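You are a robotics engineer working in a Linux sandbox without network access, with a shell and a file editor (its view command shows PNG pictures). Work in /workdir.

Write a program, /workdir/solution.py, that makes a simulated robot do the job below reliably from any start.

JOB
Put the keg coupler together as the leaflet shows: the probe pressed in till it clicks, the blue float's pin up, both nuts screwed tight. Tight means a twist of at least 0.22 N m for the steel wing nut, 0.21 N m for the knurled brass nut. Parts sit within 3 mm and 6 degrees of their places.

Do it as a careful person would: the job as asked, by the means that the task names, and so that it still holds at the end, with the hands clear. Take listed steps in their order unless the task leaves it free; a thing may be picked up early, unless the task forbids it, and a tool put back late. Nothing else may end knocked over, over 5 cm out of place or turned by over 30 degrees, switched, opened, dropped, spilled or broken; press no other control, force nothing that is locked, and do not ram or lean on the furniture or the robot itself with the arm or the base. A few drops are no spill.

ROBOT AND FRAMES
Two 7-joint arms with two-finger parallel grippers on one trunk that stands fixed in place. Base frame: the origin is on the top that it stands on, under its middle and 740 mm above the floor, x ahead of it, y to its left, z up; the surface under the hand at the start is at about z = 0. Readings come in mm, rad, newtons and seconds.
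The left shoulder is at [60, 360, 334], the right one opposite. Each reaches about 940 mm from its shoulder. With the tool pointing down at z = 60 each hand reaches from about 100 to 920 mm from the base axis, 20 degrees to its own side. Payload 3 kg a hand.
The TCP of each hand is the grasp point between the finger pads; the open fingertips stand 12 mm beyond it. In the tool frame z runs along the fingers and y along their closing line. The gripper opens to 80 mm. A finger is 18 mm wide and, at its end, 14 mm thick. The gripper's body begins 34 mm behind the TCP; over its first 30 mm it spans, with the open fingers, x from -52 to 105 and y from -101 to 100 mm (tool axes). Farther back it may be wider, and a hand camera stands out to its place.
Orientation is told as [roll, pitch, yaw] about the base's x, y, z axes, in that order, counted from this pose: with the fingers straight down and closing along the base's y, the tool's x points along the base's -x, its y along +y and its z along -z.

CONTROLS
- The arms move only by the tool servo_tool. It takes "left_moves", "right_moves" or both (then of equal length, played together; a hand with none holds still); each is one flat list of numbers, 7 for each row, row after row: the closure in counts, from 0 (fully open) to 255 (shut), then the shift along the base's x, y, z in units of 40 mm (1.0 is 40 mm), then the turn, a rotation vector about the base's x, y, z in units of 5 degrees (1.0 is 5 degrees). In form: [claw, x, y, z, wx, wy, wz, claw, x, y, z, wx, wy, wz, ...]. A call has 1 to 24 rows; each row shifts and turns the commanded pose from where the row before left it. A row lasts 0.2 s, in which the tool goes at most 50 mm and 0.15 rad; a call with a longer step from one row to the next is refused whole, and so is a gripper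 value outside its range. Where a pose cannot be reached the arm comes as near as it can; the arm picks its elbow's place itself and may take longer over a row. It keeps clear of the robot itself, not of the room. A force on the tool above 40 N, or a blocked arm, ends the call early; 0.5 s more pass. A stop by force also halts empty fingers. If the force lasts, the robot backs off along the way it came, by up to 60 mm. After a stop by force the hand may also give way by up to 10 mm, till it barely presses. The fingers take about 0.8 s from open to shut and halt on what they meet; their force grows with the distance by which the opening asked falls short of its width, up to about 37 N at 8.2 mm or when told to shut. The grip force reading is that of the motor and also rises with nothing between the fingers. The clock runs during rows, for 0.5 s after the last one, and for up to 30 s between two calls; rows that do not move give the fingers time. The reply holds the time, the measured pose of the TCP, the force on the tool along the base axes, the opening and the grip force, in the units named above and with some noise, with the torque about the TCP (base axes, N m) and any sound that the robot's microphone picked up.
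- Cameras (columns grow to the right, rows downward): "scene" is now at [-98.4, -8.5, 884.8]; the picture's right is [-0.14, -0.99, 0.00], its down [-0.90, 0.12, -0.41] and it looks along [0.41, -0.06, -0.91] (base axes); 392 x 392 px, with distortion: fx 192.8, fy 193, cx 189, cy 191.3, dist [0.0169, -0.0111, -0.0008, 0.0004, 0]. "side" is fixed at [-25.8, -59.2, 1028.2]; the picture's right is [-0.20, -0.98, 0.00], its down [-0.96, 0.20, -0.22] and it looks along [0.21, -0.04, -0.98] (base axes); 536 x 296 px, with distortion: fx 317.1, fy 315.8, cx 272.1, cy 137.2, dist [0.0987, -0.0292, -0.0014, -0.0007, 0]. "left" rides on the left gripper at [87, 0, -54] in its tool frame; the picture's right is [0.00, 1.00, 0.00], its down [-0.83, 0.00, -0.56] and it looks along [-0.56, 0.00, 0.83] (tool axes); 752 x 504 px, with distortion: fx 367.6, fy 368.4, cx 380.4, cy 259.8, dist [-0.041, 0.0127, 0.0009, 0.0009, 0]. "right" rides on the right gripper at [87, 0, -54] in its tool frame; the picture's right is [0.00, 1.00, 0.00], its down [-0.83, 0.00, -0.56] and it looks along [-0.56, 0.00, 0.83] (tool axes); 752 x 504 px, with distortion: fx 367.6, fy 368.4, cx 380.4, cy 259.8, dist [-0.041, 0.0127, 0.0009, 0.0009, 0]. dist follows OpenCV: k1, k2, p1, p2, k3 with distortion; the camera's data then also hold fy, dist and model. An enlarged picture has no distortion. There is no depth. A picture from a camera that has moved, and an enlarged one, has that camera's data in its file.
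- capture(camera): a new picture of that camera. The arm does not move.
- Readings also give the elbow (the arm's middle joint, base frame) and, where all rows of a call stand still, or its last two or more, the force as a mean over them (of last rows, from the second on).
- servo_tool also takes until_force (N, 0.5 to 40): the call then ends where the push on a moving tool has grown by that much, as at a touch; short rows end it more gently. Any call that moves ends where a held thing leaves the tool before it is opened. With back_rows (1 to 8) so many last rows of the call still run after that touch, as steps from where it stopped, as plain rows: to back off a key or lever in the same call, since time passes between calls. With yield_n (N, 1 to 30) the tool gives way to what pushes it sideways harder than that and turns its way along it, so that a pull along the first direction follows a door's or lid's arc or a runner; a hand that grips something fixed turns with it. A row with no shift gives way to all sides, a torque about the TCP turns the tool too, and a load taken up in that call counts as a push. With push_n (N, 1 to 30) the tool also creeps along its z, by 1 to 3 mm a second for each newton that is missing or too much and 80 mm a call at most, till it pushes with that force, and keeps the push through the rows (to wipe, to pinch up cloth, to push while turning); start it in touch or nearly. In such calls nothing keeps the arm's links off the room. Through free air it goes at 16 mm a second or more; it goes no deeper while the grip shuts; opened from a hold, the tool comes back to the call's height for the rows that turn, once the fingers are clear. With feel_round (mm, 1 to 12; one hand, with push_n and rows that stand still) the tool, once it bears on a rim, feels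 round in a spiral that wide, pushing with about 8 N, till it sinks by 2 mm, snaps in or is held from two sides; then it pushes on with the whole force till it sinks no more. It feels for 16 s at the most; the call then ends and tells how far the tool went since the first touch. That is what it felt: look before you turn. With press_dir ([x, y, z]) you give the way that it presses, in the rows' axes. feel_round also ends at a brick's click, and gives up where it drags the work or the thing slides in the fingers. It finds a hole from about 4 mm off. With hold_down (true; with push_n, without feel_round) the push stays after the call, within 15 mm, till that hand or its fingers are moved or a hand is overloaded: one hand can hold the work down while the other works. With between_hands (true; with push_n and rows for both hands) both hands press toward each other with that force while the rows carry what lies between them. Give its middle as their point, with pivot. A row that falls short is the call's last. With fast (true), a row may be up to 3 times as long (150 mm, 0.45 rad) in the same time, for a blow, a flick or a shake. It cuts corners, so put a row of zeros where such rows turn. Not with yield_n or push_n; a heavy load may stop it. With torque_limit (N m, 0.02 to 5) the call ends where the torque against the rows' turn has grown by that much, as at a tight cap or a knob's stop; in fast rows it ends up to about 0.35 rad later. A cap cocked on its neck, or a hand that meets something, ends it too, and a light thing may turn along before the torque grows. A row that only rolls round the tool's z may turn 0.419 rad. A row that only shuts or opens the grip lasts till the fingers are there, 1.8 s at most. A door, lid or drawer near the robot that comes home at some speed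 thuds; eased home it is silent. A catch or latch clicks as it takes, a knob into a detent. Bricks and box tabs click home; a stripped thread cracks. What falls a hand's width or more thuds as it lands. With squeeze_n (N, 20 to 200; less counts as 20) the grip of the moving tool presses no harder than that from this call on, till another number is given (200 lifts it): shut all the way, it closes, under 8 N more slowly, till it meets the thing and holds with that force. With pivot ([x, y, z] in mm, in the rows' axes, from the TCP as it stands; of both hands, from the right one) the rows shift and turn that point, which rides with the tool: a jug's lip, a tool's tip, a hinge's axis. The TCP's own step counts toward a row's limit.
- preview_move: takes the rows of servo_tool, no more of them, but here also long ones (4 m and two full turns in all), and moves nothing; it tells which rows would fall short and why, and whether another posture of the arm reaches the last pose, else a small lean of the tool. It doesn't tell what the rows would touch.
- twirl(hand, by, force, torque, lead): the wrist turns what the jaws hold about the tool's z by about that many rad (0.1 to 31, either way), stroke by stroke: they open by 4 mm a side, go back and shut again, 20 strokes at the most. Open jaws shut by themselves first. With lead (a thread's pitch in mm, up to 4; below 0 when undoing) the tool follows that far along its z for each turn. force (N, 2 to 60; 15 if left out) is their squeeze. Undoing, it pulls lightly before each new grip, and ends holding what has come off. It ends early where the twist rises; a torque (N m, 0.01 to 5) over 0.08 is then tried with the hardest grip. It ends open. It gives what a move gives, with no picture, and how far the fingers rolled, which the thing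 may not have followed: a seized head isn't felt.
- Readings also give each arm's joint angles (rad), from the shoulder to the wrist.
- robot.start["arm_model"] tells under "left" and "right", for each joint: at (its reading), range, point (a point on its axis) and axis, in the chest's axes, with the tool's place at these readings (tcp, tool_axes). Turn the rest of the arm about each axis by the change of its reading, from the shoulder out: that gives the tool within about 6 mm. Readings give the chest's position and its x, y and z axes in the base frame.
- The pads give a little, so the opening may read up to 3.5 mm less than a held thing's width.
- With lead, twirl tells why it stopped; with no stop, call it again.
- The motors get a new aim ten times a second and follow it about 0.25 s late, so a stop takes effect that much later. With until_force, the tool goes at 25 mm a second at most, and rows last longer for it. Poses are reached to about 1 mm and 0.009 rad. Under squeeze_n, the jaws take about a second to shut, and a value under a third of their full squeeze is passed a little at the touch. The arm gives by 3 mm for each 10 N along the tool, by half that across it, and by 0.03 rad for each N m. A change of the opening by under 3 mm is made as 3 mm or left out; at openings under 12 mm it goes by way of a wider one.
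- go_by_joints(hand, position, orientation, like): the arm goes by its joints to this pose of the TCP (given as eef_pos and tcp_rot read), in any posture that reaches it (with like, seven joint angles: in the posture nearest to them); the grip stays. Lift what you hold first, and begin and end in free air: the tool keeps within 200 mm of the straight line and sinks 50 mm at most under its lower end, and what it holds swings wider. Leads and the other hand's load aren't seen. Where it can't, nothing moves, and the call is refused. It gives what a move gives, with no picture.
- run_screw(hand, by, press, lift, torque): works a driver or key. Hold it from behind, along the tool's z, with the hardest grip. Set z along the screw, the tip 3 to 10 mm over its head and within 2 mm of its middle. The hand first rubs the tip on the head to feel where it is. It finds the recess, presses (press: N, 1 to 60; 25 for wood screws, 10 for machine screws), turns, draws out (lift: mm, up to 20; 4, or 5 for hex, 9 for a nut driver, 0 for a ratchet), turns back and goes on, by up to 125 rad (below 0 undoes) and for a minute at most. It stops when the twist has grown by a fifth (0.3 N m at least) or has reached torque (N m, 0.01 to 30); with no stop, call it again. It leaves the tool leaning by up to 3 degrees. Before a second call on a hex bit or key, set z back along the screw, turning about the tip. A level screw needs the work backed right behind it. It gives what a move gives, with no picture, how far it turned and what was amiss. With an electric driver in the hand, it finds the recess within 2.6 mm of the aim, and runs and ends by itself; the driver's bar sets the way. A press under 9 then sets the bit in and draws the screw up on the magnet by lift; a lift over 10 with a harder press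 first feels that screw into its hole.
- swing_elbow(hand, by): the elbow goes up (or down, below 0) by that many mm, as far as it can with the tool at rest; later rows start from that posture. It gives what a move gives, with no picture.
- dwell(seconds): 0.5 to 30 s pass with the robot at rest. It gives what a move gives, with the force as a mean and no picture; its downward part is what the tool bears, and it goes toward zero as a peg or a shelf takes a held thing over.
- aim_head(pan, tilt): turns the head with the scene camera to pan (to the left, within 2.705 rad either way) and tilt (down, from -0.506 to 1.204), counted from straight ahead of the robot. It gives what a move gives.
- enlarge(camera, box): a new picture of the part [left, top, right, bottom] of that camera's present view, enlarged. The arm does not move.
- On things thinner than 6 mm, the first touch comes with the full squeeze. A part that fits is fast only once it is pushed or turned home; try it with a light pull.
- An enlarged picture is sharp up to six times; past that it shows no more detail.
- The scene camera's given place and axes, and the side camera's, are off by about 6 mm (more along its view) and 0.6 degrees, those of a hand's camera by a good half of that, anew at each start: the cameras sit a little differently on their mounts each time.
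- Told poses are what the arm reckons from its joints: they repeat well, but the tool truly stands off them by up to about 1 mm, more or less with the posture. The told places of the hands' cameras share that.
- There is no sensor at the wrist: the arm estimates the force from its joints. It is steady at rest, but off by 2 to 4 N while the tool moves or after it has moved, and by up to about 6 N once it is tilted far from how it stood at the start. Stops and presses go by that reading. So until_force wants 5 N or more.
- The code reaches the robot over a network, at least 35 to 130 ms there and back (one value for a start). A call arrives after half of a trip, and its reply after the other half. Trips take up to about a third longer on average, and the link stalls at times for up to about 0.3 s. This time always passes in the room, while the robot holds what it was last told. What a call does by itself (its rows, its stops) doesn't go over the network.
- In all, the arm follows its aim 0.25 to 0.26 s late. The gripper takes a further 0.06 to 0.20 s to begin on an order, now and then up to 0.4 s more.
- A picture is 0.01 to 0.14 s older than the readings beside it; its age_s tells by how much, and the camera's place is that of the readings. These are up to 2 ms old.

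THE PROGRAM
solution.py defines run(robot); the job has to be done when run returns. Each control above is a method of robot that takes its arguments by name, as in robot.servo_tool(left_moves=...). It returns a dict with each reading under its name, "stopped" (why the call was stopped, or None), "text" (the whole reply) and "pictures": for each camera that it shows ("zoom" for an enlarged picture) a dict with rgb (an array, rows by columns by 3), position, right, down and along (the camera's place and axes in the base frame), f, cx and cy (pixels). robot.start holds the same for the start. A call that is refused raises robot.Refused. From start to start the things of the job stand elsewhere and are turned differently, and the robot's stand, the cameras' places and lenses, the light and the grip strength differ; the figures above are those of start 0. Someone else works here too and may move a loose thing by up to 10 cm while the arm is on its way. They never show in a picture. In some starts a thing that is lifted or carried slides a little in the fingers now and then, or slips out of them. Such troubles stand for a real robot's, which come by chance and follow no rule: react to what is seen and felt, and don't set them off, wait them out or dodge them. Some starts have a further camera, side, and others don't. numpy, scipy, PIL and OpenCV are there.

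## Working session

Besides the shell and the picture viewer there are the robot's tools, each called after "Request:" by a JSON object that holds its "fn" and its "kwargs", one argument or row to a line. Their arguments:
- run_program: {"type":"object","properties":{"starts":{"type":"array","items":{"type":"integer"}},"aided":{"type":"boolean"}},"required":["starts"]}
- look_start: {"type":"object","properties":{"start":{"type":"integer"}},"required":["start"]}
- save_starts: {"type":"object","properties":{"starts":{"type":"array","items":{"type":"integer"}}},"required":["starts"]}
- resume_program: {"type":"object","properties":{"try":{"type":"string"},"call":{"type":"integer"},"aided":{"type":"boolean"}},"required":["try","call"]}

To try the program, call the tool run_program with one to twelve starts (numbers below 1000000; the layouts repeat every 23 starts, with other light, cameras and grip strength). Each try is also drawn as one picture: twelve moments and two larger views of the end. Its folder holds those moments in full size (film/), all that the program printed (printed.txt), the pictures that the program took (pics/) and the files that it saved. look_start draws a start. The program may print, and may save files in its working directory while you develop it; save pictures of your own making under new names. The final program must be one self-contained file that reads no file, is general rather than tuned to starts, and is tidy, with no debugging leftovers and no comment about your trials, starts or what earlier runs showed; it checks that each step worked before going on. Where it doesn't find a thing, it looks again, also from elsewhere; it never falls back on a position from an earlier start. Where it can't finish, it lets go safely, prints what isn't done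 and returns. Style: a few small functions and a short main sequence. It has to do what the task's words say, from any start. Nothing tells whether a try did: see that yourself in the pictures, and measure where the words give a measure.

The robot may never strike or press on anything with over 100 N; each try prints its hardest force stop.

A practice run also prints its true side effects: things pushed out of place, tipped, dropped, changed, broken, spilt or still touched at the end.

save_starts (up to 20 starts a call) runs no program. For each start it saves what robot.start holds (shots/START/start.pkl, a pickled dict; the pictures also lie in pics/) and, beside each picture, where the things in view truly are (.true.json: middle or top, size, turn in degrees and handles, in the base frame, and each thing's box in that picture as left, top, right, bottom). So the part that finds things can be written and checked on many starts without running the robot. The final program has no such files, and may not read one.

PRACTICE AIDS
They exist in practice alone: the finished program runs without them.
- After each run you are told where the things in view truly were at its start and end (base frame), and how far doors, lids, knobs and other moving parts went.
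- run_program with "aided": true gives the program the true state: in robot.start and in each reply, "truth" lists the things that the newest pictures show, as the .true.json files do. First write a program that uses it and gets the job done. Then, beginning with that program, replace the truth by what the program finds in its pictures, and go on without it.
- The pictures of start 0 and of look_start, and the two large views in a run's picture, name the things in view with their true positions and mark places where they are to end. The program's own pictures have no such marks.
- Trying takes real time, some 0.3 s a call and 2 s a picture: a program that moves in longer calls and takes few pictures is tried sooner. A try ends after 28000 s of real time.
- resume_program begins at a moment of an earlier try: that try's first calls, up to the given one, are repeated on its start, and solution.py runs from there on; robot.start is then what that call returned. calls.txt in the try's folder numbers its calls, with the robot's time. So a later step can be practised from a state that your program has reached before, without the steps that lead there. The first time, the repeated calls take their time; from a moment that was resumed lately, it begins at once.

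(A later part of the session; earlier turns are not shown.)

```bash
cd /workdir/runs/025_start5; head -90 notes.txt | cut -c1-170
```

```text
[0 c0] STEP mount SEAL t 0
[0 c2] plan take R 1.73 [216.1 144.3  39.7][ 0.  0. -1.] w 32.0 t 0.0
[2 c10] take loc SEAL [216.3 143.6  25.6][0. 0. 1.] d[ 0.2 -0.6 -0. ] v2 0.37 p0.88 err[ 0.3 -0.4  0.1] tilt0
[3 c17] grip SEAL R [ 0.  -0.1 14.2][-0.03  0.   -1.  ] d[ 0.  -0.2  0. ] bias 0.98 w 17.3 [0.54] err[ 0.  -0.   0.2] tilt0
[3 c17] plan put R 4.55 [330.1 -50.3 140.2][-0.02  0.02 -1.  ] w 27.3 t 0
[5 c23] check_base fit PROBE.crown [329.7 -50.   40.6][ 0. -0.  1.] d[ 0.1 -0.1  0. ] v2 0.5 p0.78 err[-0.1 -0.   0.6] tilt0
[6 c24] grip SEAL R [-0.  -0.1 14.2][-0.03 -0.   -1.  ] d[-0. -0.  0.] bias 0.98 w 17.3 [0.6] err[-0.   0.1 -0. ] tilt2
[6 c28] insert SEAL entry 124.63 depth 123.0 off [0.4 0.2] foot 122.67 calls 4
[8 c37] sits fit SEAL [330.5 -49.8 122.2][-0.04  0.01  1.  ] d[-0.   0.   0.2] v2 0.45 p0.69 err[0.4 0.2 0.7] tilt0
[8 c37] STEP mount STEEL_TAIL t 285.9
[8 c40] plan take L 1.71 [ 314.2 -278.8   54.8][ 0.  0. -1.] w 24.0 t 0.0
[10 c52] take loc STEEL_TAIL [ 313.7 -279.7   21.5][0. 0. 1.] d[-0.4 -0.9 -0.3] v2 0.53 p0.71 err[-0.3  0.3  0.5] tilt0
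[11 c59] grip STEEL_TAIL L [-0.1 -0.1 32.8][ 0.  0. -1.] d[-0.2  0.7 -0.3] bias -0.05 w 9.0 [0.6] err[-0.8  0.7  0.8] tilt0
[11 c59] plan put L 0.36 [330.4 -49.7 158.8][ 0. -0. -1.] w 19.0 t 0
[13 c65] check_base fit SEAL [330.  -49.3 122.1][-0.01 -0.04  1.  ] d[-0.4  0.3 -0.1] v2 0.42 p0.53 err[-0.   0.6  0.6] tilt0
[14 c66] grip STEEL_TAIL L [-0.1 -0.  32.8][ 0. -0. -1.] d[ 0.  0. -0.] bias -0.05 w 9.0 [0.55] err[0.1 0.1 0.5] tilt0
[14 c70] insert STEEL_TAIL entry 127.07 depth 123.0 off [-0.4 -0.2] foot 123.28 calls 4
[16 c79] sits fit STEEL_TAIL.crown [329.6 -49.5 123. ][-0. -0.  1.] d[ 0.  0. -0.] v2 0.43 p0.37 err[-0.4  0.4  1. ] tilt0
[16 c79] STEP mount WING_NUT t 347.9
[16 c81] plan take L 3.18 [476.6 119.1  17.5][ 0.  0. -1.] w 44.0 t 0.0
[18 c89] take loc WING_NUT [476.8 118.4  -0.5][0. 0. 1.] d[ 0.2 -0.7  0.1] v2 0.29 p0.72 err[ 0.8 -0.6 -1.4] tilt0
[18 c89] TROUBLE it is not where it was
[18 c89] RETRY mount WING_NUT t 364.0
[23 c103] find_part loc WING_NUT [477.6 119.5  -0.5][0. 0. 1.] d[1.3 0.5 0. ] v1 0.6 p0.89 err[ 1.6  0.5 -1.5] tilt0
[24 c104] find_part loc VALVE [178.3 -28.1   0. ][0. 0. 1.] d[ 0.2  1.  -0. ] v1 0.77 p0.88 err[0.3 0.9 0. ] tilt0
[25 c105] find_part loc BRASS_TAIL [ 323.  -327.6   21.3][0. 0. 1.] d[ 0.5  1.  -0. ] v1 0.64 p0.69 err[1.  1.4 1.1] tilt0
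[26 c106] find_part loc BRASS_NUT [ 451.  -255.    -0.5][0. 0. 1.] d[0.7 1.4 0. ] v1 0.49 p0.35 err[ 1.   1.  -0.5] tilt0
[26 c106] plan take R 3.3 [476.4 119.4  17.4][ 0.17  0.01 -0.98] w 44.0 t 0.0
[27 c113] take loc WING_NUT [475.5 118.7  -0.4][0. 0. 1.] d[-2.1 -0.8  0.1] v1 0.6 p0.90 err[-0.5 -0.3 -1.4] tilt0
[28 c120] grip WING_NUT R [-2.  -0.  17.9][ 0.17 -0.   -0.99] d[-0.1  0.3 -0.2] bias -1.44 w 29.4 [0.49] err[-0.5  0.1 -1.2] tilt0
[28 c120] plan put R 2.07 [329.5 -48.5 142. ][ 0.   -0.17 -0.99] w 39.4 t 0
[30 c128] check_base fit STEEL_TAIL.crown [329.8 -49.4 123.6][ 0. -0.  1.] d[0.2 0.1 0.6] v2 0.4 p0.48 err[-0.2  0.6  1.6] tilt0
[31 c129] grip WING_NUT R [-2.  -0.  17.9][ 0.17 -0.   -0.99] d[ 0.  -0.  -0.1] bias -1.44 w 29.4 [0.51] err[-0.   0.5 -1.7] tilt0
[31 c137] insert WING_NUT entry 167.63 depth 121.0 off [0.5 0.3] foot 120.95 calls 8
[33 c151] sits fit WING_NUT [329.7 -49.9 121.4][ 0. -0.  1.] d[0.  0.1 0.1] v2 0.46 p0.72 err[-0.3  0.1 -0.6] tilt0
[33 c151] STEP tighten WING_NUT t 473.2
[33 c153] plan tighten L 7.91 [330.  -50.2 136.5][ 0.  0. -1.] w 76 t 180
[35 c245] sits fit WING_NUT [329.7 -49.7 116.1][ 0. -0.  1.] d[0.1 0.1 0.3] v2 0.45 p0.74 err[-0.2  0.3 -0.9] tilt0
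[35 c245] STEP mount VALVE t 648.8
[35 c247] plan take L 2.6 [178.3 -28.1  26.5][ 0.  0. -1.] w 33.0 t 0.0
[37 c255] take loc VALVE [177.5 -28.5   0.1][0. 0. 1.] d[-0.7 -0.4  0.1] v2 0.4 p0.85 err[-0.5  0.5  0.1] tilt0
[38 c262] TROUBLE it is not properly in the fingers
[38 c262] grip VALVE L [ 0.   0.2 26.5][ 0.  0. -1.] d[0. 0. 0.] bias None w 16.6 [0.38] err[-0.3  0.7 -0.6] tilt1
[38 c262] RETRY mount VALVE t 673.4
[43 c280] find_part loc VALVE [177.9 -27.9   0.1][0. 0. 1.] d[0.6 1.  0. ] v1 0.76 p0.90 err[-0.1  1.1  0.1] tilt0
[44 c281] find_part loc BRASS_TAIL [ 322.3 -328.4   20.6][0. 0. 1.] d[ 0.4  1.1 -0. ] v1 0.63 p0.60 err[0.3 0.6 0.3] tilt0
[45 c282] find_part loc BRASS_NUT [ 450.3 -255.7   -0.6][0. 0. 1.] d[0.6 1.1 0. ] v1 0.64 p0.59 err[ 0.3  0.3 -0.5] tilt0
[45 c282] plan take L 2.89 [177.9 -27.9  26.6][ 0.  0. -1.] w 33.0 t 0.0
[47 c294] take loc VALVE [177.9 -28.9   0.2][0. 0. 1.] d[-0.  -1.   0.1] v2 0.43 p0.77 err[-0.1  0.1  0.2] tilt0
[48 c301] TROUBLE it is not properly in the fingers
[48 c301] grip VALVE L [ 0.2 -0.1 26.4][-0.  0. -1.] d[0. 0. 0.] bias None w 16.6 [0.42] err[-0.3 -0.2 -0. ] tilt1
[48 c301] RETRY mount VALVE t 738.8
[53 c317] find_part loc VALVE [177.9 -26.8   0. ][0. 0. 1.] d[-1.8  1.   0. ] v1 0.76 p0.87 err[-0.1  1.2  0. ] tilt0
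[54 c318] find_part loc BRASS_TAIL [ 322.3 -328.1   21.3][0. 0. 1.] d[ 0.7  0.7 -0. ] v1 0.64 p0.75 err[0.3 0.9 1. ] tilt0
[55 c319] find_part loc BRASS_NUT [ 450.7 -255.2   -0.6][0. 0. 1.] d[1.  0.8 0. ] v1 0.51 p0.42 err[ 0.7  0.8 -0.5] tilt0
[55 c319] plan take L 3.0 [177.9 -26.8  26.5][ 0.  0. -1.] w 33.0 t 0.0
[57 c330] take loc VALVE [177.8 -27.8   0.2][0. 0. 1.] d[-0.1 -1.   0.2] v2 0.58 p0.76 err[-0.2  0.2  0.2] tilt0
[58 c337] TROUBLE it is not properly in the fingers
[58 c337] grip VALVE L [ 0.2 -0.3 26.1][ 0.01  0.   -1.  ] d[0. 0. 0.] bias None w 15.7 [0.26] err[-0.4  0.7  0.2] tilt1
[58 c337] RETRY mount VALVE t 791.6
[63 c353] find_part loc VALVE [178.  -24.8   0.1][0. 0. 1.] d[0.3 0.7 0. ] v1 0.74 p0.86 err[-0.   1.2  0.1] tilt0
[64 c354] find_part loc BRASS_TAIL [ 322.1 -328.7   19.8][0. 0. 1.] d[0.5 0.7 0. ] v1 0.59 p0.60 err[ 0.1  0.3 -0.5] tilt0
[65 c355] find_part loc BRASS_NUT [ 450.1 -255.6   -0.6][0. 0. 1.] d[0.8 0.7 0.1] v1 0.59 p0.48 err[ 0.1  0.4 -0.5] tilt0
[65 c355] plan take L 2.86 [178.  -24.8  26.6][ 0.  0. -1.] w 33.0 t 0.0
[67 c367] take loc VALVE [178.1 -25.7   0.3][0. 0. 1.] d[ 0.1 -0.9  0.2] v2 0.64 p0.83 err[0.1 0.3 0.3] tilt0
[68 c374] TROUBLE it is not properly in the fingers
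[68 c374] grip VALVE L [-0.1  0.6 26.4][-0.   -0.01 -1.  ] d[0. 0. 0.] bias None w 16.6 [0.38] err[ 0.2 -0.1  0.5] tilt1
[68 c374] RETRY mount VALVE t 846.7
[73 c390] find_part loc VALVE [179.  -24.1  -0. ][0. 0. 1.] d[ 0.8  0.5 -0. ] v1 0.75 p0.82 err[ 1.   0.9 -0. ] tilt0
[74 c391] find_part loc BRASS_TAIL [ 322.4 -333.6   21.2][0. 0. 1.] d[ 0.9 -4.3 -0. ] v1 0.02 p0.09 err[ 0.4 -4.6  0.9] tilt0
[75 c392] find_part loc BRASS_TAIL [232.3 241.9  20.9][0. 0. 1.] d[-0.3 -3.4 -0. ] v1 0.01 p0.00 err[-89.7 570.9   0.6] tilt0
[76 c393] find_part loc BRASS_TAIL [ 473.  -242.6   10.7][-0.69 -0.71 -0.17] d[ 5.1  4.1 -0.3] v1 0.12 p0.38 err[138.1  73.2 -31.5] tilt0
[77 c394] find_part loc BRASS_TAIL [ 468.1 -247.3   10.1][-0.58 -0.8  -0.15] d[ 2.1 -2.3 -0.5] v1 0.12 p0.41 err[135.2  66.7 -31.7] tilt0
[78 c395] find_part loc BRASS_TAIL [ 445.2 -246.3   37.5][ 0.  0. -1.] d[ 5.6  2.6 -0. ] v1 0.09 p0.37 err[123.2  82.7 -20.3] tilt0
[79 c396] find_part loc BRASS_TAIL [ 439.2 -248.8   37.5][ 0. -0. -1.] d[-0.3  0.4 -0. ] v1 0.09 p0.34 err[117.2  80.2 -20.3] tilt0
[80 c397] find_part loc BRASS_TAIL [395.8  29.8  11.5][-0.99 -0.02 -0.16] d[0.4 1.  0. ] v1 0.07 p0.16 err[ 55.3 358.5 -30.6] tilt0
[81 c398] find_part loc BRASS_TAIL [281.1 -91.6  12.4][-0.98 -0.   -0.18] d[-0.1 -0.3  1.8] v1 0.14 p0.17 err[-59.3 237.4 -30. ] tilt0
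[82 c399] find_part loc BRASS_NUT [ 452.7 -255.6   -0.6][0. 0. 1.] d[2.7 1.1 0. ] v1 0.47 p0.37 err[ 2.7  0.4 -0.5] tilt0
[82 c399] plan take L 2.94 [179.  -24.1  26.5][ 0.  0. -1.] w 33.0 t 0.0
[84 c409] take loc VALVE [177.6 -25.1   0.1][0. 0. 1.] d[-1.5 -0.9  0.1] v2 0.4 p0.79 err[-0.4 -0.1  0.1] tilt0
[85 c416] TROUBLE it is not properly in the fingers
[85 c416] grip VALVE L [-0.1 -0.5 26.9][ 0.  0. -1.] d[0. 0. 0.] bias None w 15.4 [0.24] err[-0.6  0.3 -0.5] tilt1
[85 c416] RETRY mount VALVE t 941.4
[90 c432] find_part loc VALVE [181.   -0.4  -0. ][0. 0. 1.] d[0.5 1.  0. ] v1 0.33 p0.83 err[ 2.  10.6  4. ] tilt66
[91 c433] find_part loc VALVE [181.   -0.5   0. ][0. 0. 1.] d[0.5 1.  0. ] v1 0.31 p0.83 err[ 2.  10.5  4. ] tilt66
[92 c434] find_part loc VALVE [179.9  -7.8  20. ][ 0. -0. -1.] d[2.4 0.  0. ] v1 0.21 p0.82 err[0.9 3.2 4. ] tilt66
[93 c435] find_part loc VALVE [180.   -7.7  20. ][ 0. -0. -1.] d[ 2.3  0.4 -0. ] v1 0.21 p0.81 err[1.  3.3 4. ] tilt66
[94 c436] find_part loc VALVE [179.4 -19.8   3.4][-0.    0.91  0.41] d[ 0.1  0.4 -0.6] v1 0.6 p0.75 err[0.3 0.3 1.5] tilt66
[95 c437] find_part loc BRASS_TAIL [ 323.6 -327.7   21.1][0. 0. 1.] d[ 1.6  1.4 -0. ] v1 0.63 p0.67 err[1.6 1.3 0.9] tilt0
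[96 c438] find_part loc BRASS_NUT [ 451.6 -254.9   -0.5][0. 0. 1.] d[1.7 2.3 0. ] v1 0.47 p0.33 err[ 1.6  1.1 -0.5] tilt0
```

```bash
cd /workdir/dev; ls; wc -l p*.py; cat p1*.py p2.py 2>/dev/null | head -500
```

```text
ba.py
ba2.py
base.py
ed.py
fing.py
lib0.py
logs.py
meas.py
meas2.py
meas3.py
mk
mkdata.py
mont.py
old
p1.py
p2.py
p2_old.py
p2b.py
p2b_old.py
p3.py
p3_old.py
p4.py
p5.py
par
refine.py
res
show.py
sim.py
t1.py
x1.py
x_log.py
x_res.py
x_survey.py
   88 p1.py
  239 p2.py
  195 p2_old.py
  104 p2b.py
   45 p2b_old.py
  236 p3.py
  177 p3_old.py
  236 p4.py
  241 p5.py
 1561 total
"""Assembles the keg coupler as its leaflet shows.

The hand cameras are calibrated on the fingers, every part is found by
fitting its outline to pictures, and every move is checked against a model of the surroundings.
Lengths are in mm. A pose is a 4 x 4 matrix; a part's own z runs from its foot to its top.
"""
from collections import namedtuple
from itertools import cycle, product

import cv2
import numpy as np
from scipy.spatial.distance import cdist
from scipy.spatial.transform import Rotation

UP = np.array([0.0, 0.0, 1.0])
RANDOM = np.random.default_rng(0)


class Trouble(Exception):
    """A step did not go as planned."""


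# ---------------------------------------------------------------- geometry

def unit(v):
    return v / (np.linalg.norm(v, axis=-1, keepdims=True) + 1e-12)


def pose(position=(0, 0, 0), rotation=np.eye(3)):
    T = np.eye(4)
    T[:3, :3], T[:3, 3] = rotation, position
    return T


def turn(axis, degrees):
    return Rotation.from_rotvec(np.radians(degrees) * unit(np.asarray(axis, float))).as_matrix()


def apply(T, points):
    return np.asarray(points, float) @ T[:3, :3].T + T[:3, 3]


def shifted(T, shift):
    return pose(T[:3, 3] + shift, T[:3, :3])


def pointing(yaw, pitch=0.0):
    """Tool orientation: fingers down, pitched about their closing line, turned about the vertical."""
    return turn(UP, yaw) @ turn([0, 1, 0], pitch) @ np.diag([-1.0, 1.0, -1.0])


def spokes(angles):
    return np.c_[np.cos(angles), np.sin(angles), 0 * angles]


def dotted(a, b, step):
    count = int(np.linalg.norm(b - a) / step) + 1
    return a + (b - a) * (np.arange(count)[:, None] + 0.5) / count


def corners(low_high):
    return lattice(*np.transpose(low_high))


def column(a, b, radius, step=15):
    """Balls (x, y, z, radius) along a line."""
    count = int(np.linalg.norm(np.subtract(b, a)) / step) + 2
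    return np.c_[np.linspace(a, b, count), np.full(count, radius)]


def lattice(*axes):
    return np.stack(np.meshgrid(*axes), -1).reshape(-1, 3)


def turned(T, degrees, point):
    """The pose after a turn about the vertical through a point."""
    return pose(point, turn(UP, degrees)) @ shifted(T, -point)


def spun(T, like, step=0.01):
    """The pose T, turned in steps about its own z till it is most like another."""
    spin = T[:3, :3].T @ like[:3, :3]
    degrees = np.degrees(np.arctan2(spin[1, 0] - spin[0, 1], spin[0, 0] + spin[1, 1]))
    return T @ pose(rotation=turn(UP, step * round(degrees / step)))


def tilt_of(T):
    return np.degrees(np.arccos(np.clip(T[2, 2], -1, 1)))


# ---------------------------------------------------------------- seeing

def edge_map(image):
    """Each pixel's edge as a vector at twice the edge's angle, and its strength."""
    gx, gy = (cv2.Scharr(image, -1, dx, 1 - dx) / 32 for dx in (1, 0))
    xx, yy, xy = (cv2.transform(a * b, np.full((1, 3), 1 / 3)) for a, b in ((gx, gx), (gy, gy), (gx, gy)))
    strength = np.sqrt(xx + yy) + 1e-6
    return np.dstack([(xx - yy) / strength, 2 * xy / strength]), strength


def likeness(logs, colour):
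    """How near log colours come to a colour: red over green, green over blue, and a tolerance."""
    red, green, blue = np.moveaxis(logs, -1, 0)
    return np.exp(((red - green - colour[0]) ** 2 + (green - blue - colour[1]) ** 2) / (-2 * colour[2] ** 2))


class View:
    """A picture with its camera and its edges; what lies behind the covers (boxes' corners) is left out."""

    def __init__(self, picture, camera, covers=()):
        K = np.array([[picture["f"], 0, picture["cx"]], [0, picture.get("fy", picture["f"]), picture["cy"]], [0, 0, 1]])
        rgb = cv2.undistort(picture["rgb"], K, np.array(picture.get("dist", [0] * 5), float))
        self.eye, self.matrix = camera[:3, 3], K @ np.linalg.inv(camera)[:3]
        self.logs = cv2.GaussianBlur(np.log(rgb.astype(np.float32) + 20), (0, 0), 0.7)
        self.edges, strength = edge_map(self.logs)
        self.focal, self.faint = picture["f"], 1.5 * np.median(strength) + 0.004
        self.open = np.pad(np.ones(np.subtract(strength.shape, 10), np.float32), 5)
        for cover in covers:
            cv2.fillConvexPoly(self.open, cv2.convexHull(np.int32(self.project(cover))), 0)
        self.lines = self.edges * (self.open / (strength + self.faint))[..., None]

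    def project(self, points):
        scaled = points @ self.matrix[:, :3].T + self.matrix[:, 3]
        return scaled[..., :2] / np.maximum(scaled[..., 2:], 1)

    def sample(self, image, points):
        return cv2.remap(image, self.project(points).astype(np.float32), None, cv2.INTER_LINEAR)

    def shows(self, points):
        return self.sample(self.open, points[None])[0] > 0.5

    def nearest_edges(self, points, tangents, reach):
        """For points on lines: the direction across, how far along it an edge lies, and how clear that is."""
        normals, pixels = unit(np.cross(tangents, points - self.eye)), self.project(points)
        tx, ty = unit(self.project(points + tangents / 10) - pixels).T
        size = 0.1 / (np.abs(((self.project(points + normals / 10) - pixels) * np.c_[-ty, tx]).sum(1)) + 1e-6)
        spread = max(reach / np.median(size), 1.0)
        steps = np.arange(-int(2 * spread) - 2, int(2 * spread) + 3)
        edges = self.sample(self.edges, points[:, None] + np.outer(size, steps)[..., None] * normals[:, None])
        profile = (edges * np.c_[ty * ty - tx * tx, -2 * tx * ty][:, None]).sum(2)
        before, here, after = profile[:, :-2], profile[:, 1:-1], profile[:, 2:]
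        clear = (here > np.maximum(np.maximum(before, after), 0)) * here ** 2 / (here ** 2 + self.faint ** 2)
        place = steps[1:-1] + np.clip((after - before) / (4 * here - 2 * before - 2 * after + 1e-9), -1, 1)
        clear *= np.exp(-(place / spread) ** 2 / 2)
        best = np.arange(len(points)), (clear * np.abs(here) ** 0.2).argmax(1)
        return normals, place[best] * size, clear[best]


class Shape:
    """A turned body, given by its profile of (radius, height) points, with further rings and lines on it."""

    def __init__(self, profile=((0, 0), (0, 1)), rings=(), lines=(), balls=(), colour=None, core=None, step=0.8):
        profile, self.colour, self.round = np.array(profile, float), colour, not len(lines)
        self.profile, (self.radius, self.length) = profile, profile.max(0)
        self.centre = (profile[:, 1].min() + self.length) / 2 * UP
        skin = [spokes(np.linspace(0, 2 * np.pi, 3 + int(r / step), endpoint=False)) * r + z * UP
                for a, b in zip(profile, profile[1:]) for r, z in [a, *dotted(a, b, 6 * step)[1:]]]
        self.balls = np.vstack([np.pad(np.vstack(skin), [(0, 0), (0, 1)]), *balls])
        self.size = (np.linalg.norm(self.balls[:, :3] - self.centre, axis=1) + self.balls[:, 3]).max()
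        inside = np.zeros((int(self.length * 10) + 20, int(self.radius * 10) + 10), np.uint8)
        cv2.fillPoly(inside, [np.int32(np.round(profile * 10) + [0, 10])], 1)
        self.inside = cv2.erode(inside, np.ones((5, 5))) > 0
        sides = np.diff(profile, axis=0)
        bends = (unit(sides) * np.roll(unit(sides), 1, axis=0)).sum(1) < 0.9
        edges = []
        for radius, height in [*profile[:-1][bends & (profile[:-1, 0] > 0)], *rings]:
            out = spokes(np.linspace(0, 2 * np.pi, 8 + int(5 * radius / step), endpoint=False))
            edges.append(np.stack([out * radius + height * UP, np.cross(UP, out)], 1))
        for line in lines:
            for a, b in zip(np.array(line[:-1], float), np.array(line[1:], float)):
                edges.append([[point, unit(b - a)] for point in dotted(a, b, step)])
        self.edges = np.concatenate(edges)
        self.flanks = np.array([[*point, side[0] / side[1]] for corner, side in zip(profile, sides)
                                if side[1] > 0.5 and corner[0] > 0
                                for point in dotted(corner, corner + side, step)]).reshape(-1, 3)
        if core is None and colour:
            z, r = RANDOM.permutation(np.argwhere(self.inside))[:40].T / 10
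            core = spokes(np.arange(40) * 2.4) * 0.7 * r[:, None] + np.outer(z - 1, UP)
        self.core, self.crown = core, self

    def middle(self, T):
        return apply(T, self.centre)

    def solid(self, T):
        return np.c_[apply(T, self.balls[:, :3]), self.balls[:, 3]]

    def outline(self, T, eye):
        """The points and directions of the edges that an eye sees of this shape at pose T."""
        eye, (r, z, slope), edges = (eye - T[:3, 3]) @ T[:3, :3], self.flanks.T, [self.edges]
        cosine = (r + slope * (eye[2] - z)) / (np.hypot(*eye[:2]) + 1e-6)
        for side in (-1, 1):
            out = spokes(np.arctan2(eye[1], eye[0]) + side * np.arccos(np.clip(cosine, -1, 1)))
            limb = np.stack([out * r[:, None] + np.outer(z, UP), unit(out * slope[:, None] + UP)], 1)
            edges.append(limb[np.abs(cosine) < 1])
        points, tangents = np.concatenate(edges).transpose(1, 0, 2)
        ways = np.arange(0.7, self.length + 2 * self.radius, 0.7 + self.length / 50)
        rays = points[:, None] + unit(eye - points)[:, None] * ways[:, None]
        rows = np.clip(rays[..., 2] * 10 + 10.5, 0, len(self.inside) - 1).astype(int)
        columns = np.minimum(np.hypot(rays[..., 0], rays[..., 1]) * 10 + 0.5, self.inside.shape[1] - 1).astype(int)
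        seen = ~self.inside[rows, columns].any(1)
        return apply(T, points[seen]), tangents[seen] @ T[:3, :3].T

    def painted(self, T, views):
        """How much of the shape at pose T shows its colour."""
        if self.colour is None:
            return 1.0
        core = apply(T, self.core)
        marks = [likeness(view.sample(view.logs, core[None])[0], self.colour)[view.shows(core)] for view in views]
        return np.concatenate([[0], *marks]).mean()


def fit(shape, T, views, freedom, reach=1.5):
    """Moves the pose till the outline lies on the views' edges; also tells which share of it then does.

    Each row of freedom is a shift and a turn about the shape's middle by which the pose may be off.
    """
    freedom, moved, share = np.array(freedom, float), np.zeros(len(freedom)), 0.0
    for reach in np.geomspace(reach, 0.1, 9):
        middle, found = shape.middle(T), [np.zeros((0, 8))]
        for view in views:
            points, tangents = shape.outline(T, view.eye)
            shown = view.shows(points)
            if shown.any():
                normals, offsets, clear = view.nearest_edges(points[shown], tangents[shown], reach)
                found.append(np.c_[normals, np.cross(points[shown] - middle, normals), offsets, clear])
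        found = np.vstack(found)
        if len(found) < 12:
            return T, 0.0
        J, offsets, clear, step = found[:, :6] @ freedom.T, found[:, 6], found[:, 7], 0 * moved
        noise = np.median(np.abs(offsets[clear >= np.median(clear)])) + 0.03
        for scale in (3, 1.5, 1):
            weights = clear / ((scale * noise) ** 2 + (offsets - J @ step) ** 2) / 10
            step = np.linalg.solve((J.T * weights) @ J + np.eye(len(step)), (J.T * weights) @ offsets - moved)
        moved, (shift, spin), share = moved + step, (step @ freedom).reshape(2, 3), clear.sum() / (len(clear) + 10)
        T = pose(middle + shift, Rotation.from_rotvec(spin).as_matrix()) @ shifted(T, -middle)
    return T, share


def best_fit(shape, starts, views, freedom, reach=1.5):
    """Of the fits from these poses the one that shows best in outline and colour, and its score."""
    fits = [fit(shape, T, views, freedom, reach) for T in starts]
    return max(((T, share * shape.painted(T, views) ** 0.5) for T, share in fits), key=lambda found: found[1])


def search(shape, starts, shifts, views, step):
    """These poses, each at the shift (they are step mm apart) where its outline meets most edges; the best first."""
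    scores = np.zeros((len(starts), len(shifts)))
    for view in views:
        blur = 0.5 * step * view.focal / np.linalg.norm(shape.middle(starts[0]) - view.eye)
        lines = cv2.GaussianBlur(view.lines, (0, 0), blur)
        for score, T in zip(scores, starts):
            points, tangents = (a[np.linspace(0, len(a) - 1, 120).astype(int)] for a in shape.outline(T, view.eye))
            tx, ty = unit(view.project(points + tangents / 10) - view.project(points)).T
            found = view.sample(lines, points + shifts[:, None]).reshape(len(shifts), -1)
            score += found @ np.c_[ty * ty - tx * tx, -2 * tx * ty].ravel()
    return [shifted(starts[k], shifts[scores[k].argmax()]) for k in np.argsort(-scores.max(1))]


def locate(shape, T, views, span):
    """A resting part's pose within span mm of a guess, however it is turned, and a score of how well it shows."""
    upright, across = abs(T[2, 2]) > 0.95, np.linspace(-span, span, 21)
    starts = [turned(T, yaw, shape.middle(T)) for yaw in range(0, 360, 360 if upright and shape.round else 6)]
    starts = search(shape, starts, lattice(across, across, [0]), views, span / 10)[:6]
    freedom = np.diag([3, 3, 0.1, 0, 0, 0.1] if upright else [3, 3, 3, 0.05, 0.05, 0.1])
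    return best_fit(shape, [T, *starts], views, freedom, 1 + span / 15)


class Overview:
    """Several views laid over each other as seen from above, level by level."""

    def __init__(self, views, low, high, step=1.5):
        self.views, self.low, self.step, self.levels = views, low, step, {}
        self.grid = np.dstack(np.meshgrid(*(np.arange(a, b, step) for a, b in zip(low, high)), [0.0]))

    def outside(self, T, x, y):
        return (np.abs(apply(np.linalg.inv(T), self.grid))[..., :2] > [x, y]).any(-1)

    def level(self, z, colour):
        """The views' mean edges at height z, or their mean likeness to a colour."""
        if (z, colour) not in self.levels:
            total, count = 0, 0.4
            for view in self.views:
                warp = view.matrix @ [[self.step, 0, self.low[0]], [0, self.step, self.low[1]], [0, 0, z], [0, 0, 1]]
                logs, shown = (cv2.warpPerspective(image, warp, self.grid.shape[1::-1], flags=cv2.WARP_INVERSE_MAP + 1)
                               for image in (view.logs, view.open))
                if colour:
                    marks = likeness(logs, colour)[None]
                else:
                    edges, strength = edge_map(logs)
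                    marks = cv2.GaussianBlur(edges / (strength + 0.04)[..., None], (0, 0), 0.7).transpose(2, 0, 1)
                total, count = total + marks * shown, count + shown
            self.levels[z, colour] = np.ascontiguousarray(total / count)
        return self.levels[z, colour]

    def match(self, points, weights, colour=None):
        """The weighted mean of the levels at these points, for each shift of them across the table."""
        total = np.zeros(self.grid.shape[:2], np.float32)
        for (x, y, z), weight in zip(np.round(points / [self.step, self.step, 2]).astype(int), weights.tolist()):
            (rows, to_rows), (columns, to_columns) = (
                [slice(max(d, 0), max(size + min(d, 0), 0)) for d in (shift, -shift)]
                for shift, size in zip((y, x), total.shape))
            for marks, factor in zip(self.level(2 * z, colour), weight):
                total[to_rows, to_columns] += marks[rows, columns] * factor
        return np.maximum(total, 0) / len(points)

    def guesses(self, shape, rests, count, free=True):
        """The poses at which the shape, in one of its ways to rest, best matches in outline and colour."""
        scores = []
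        for T in rests:
            points, tangents = shape.outline(T, 5000 * UP)
            flat = np.flatnonzero(np.abs(tangents[:, 2]) < 0.95)
            chosen = flat[np.linspace(0, len(flat) - 1, 60).astype(int)]
            tx, ty = unit(tangents[chosen, :2]).T
            scores.append(free * (self.match(points[chosen], np.c_[ty * ty - tx * tx, -2 * tx * ty]) + 0.06))
            if shape.colour:
                ways, middle = spokes(np.arange(25) * np.pi / 12), shape.middle(T)
                rim = points[(points @ ways.T).argmax(0)] * [1, 1, 0] + 7 * ways + middle[2] * UP
                rim = np.vstack([dotted(a, b, 2) for a, b in zip(rim, rim[1:])])
                samples = np.vstack([apply(T, shape.core[:12]), rim[np.arange(12) * len(rim) // 12]])
                scores[-1] *= self.match(samples, np.repeat([[1], [-0.7]], 12, 0), shape.colour) ** 2
        scores, found, apart = np.array(scores), [], int(max(10, shape.length / 4, shape.radius) / self.step)
        for _ in range(count):
            k, y, x = np.unravel_index(scores.argmax(), scores.shape)
            found.append(shifted(rests[k], self.grid[y, x]))
            alike = [abs(T[2, 2] - rests[k][2, 2]) < 0.2 for T in rests]
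            scores[alike, max(y - apart, 0):y + apart + 1, max(x - apart, 0):x + apart + 1] = -1
        return found
```

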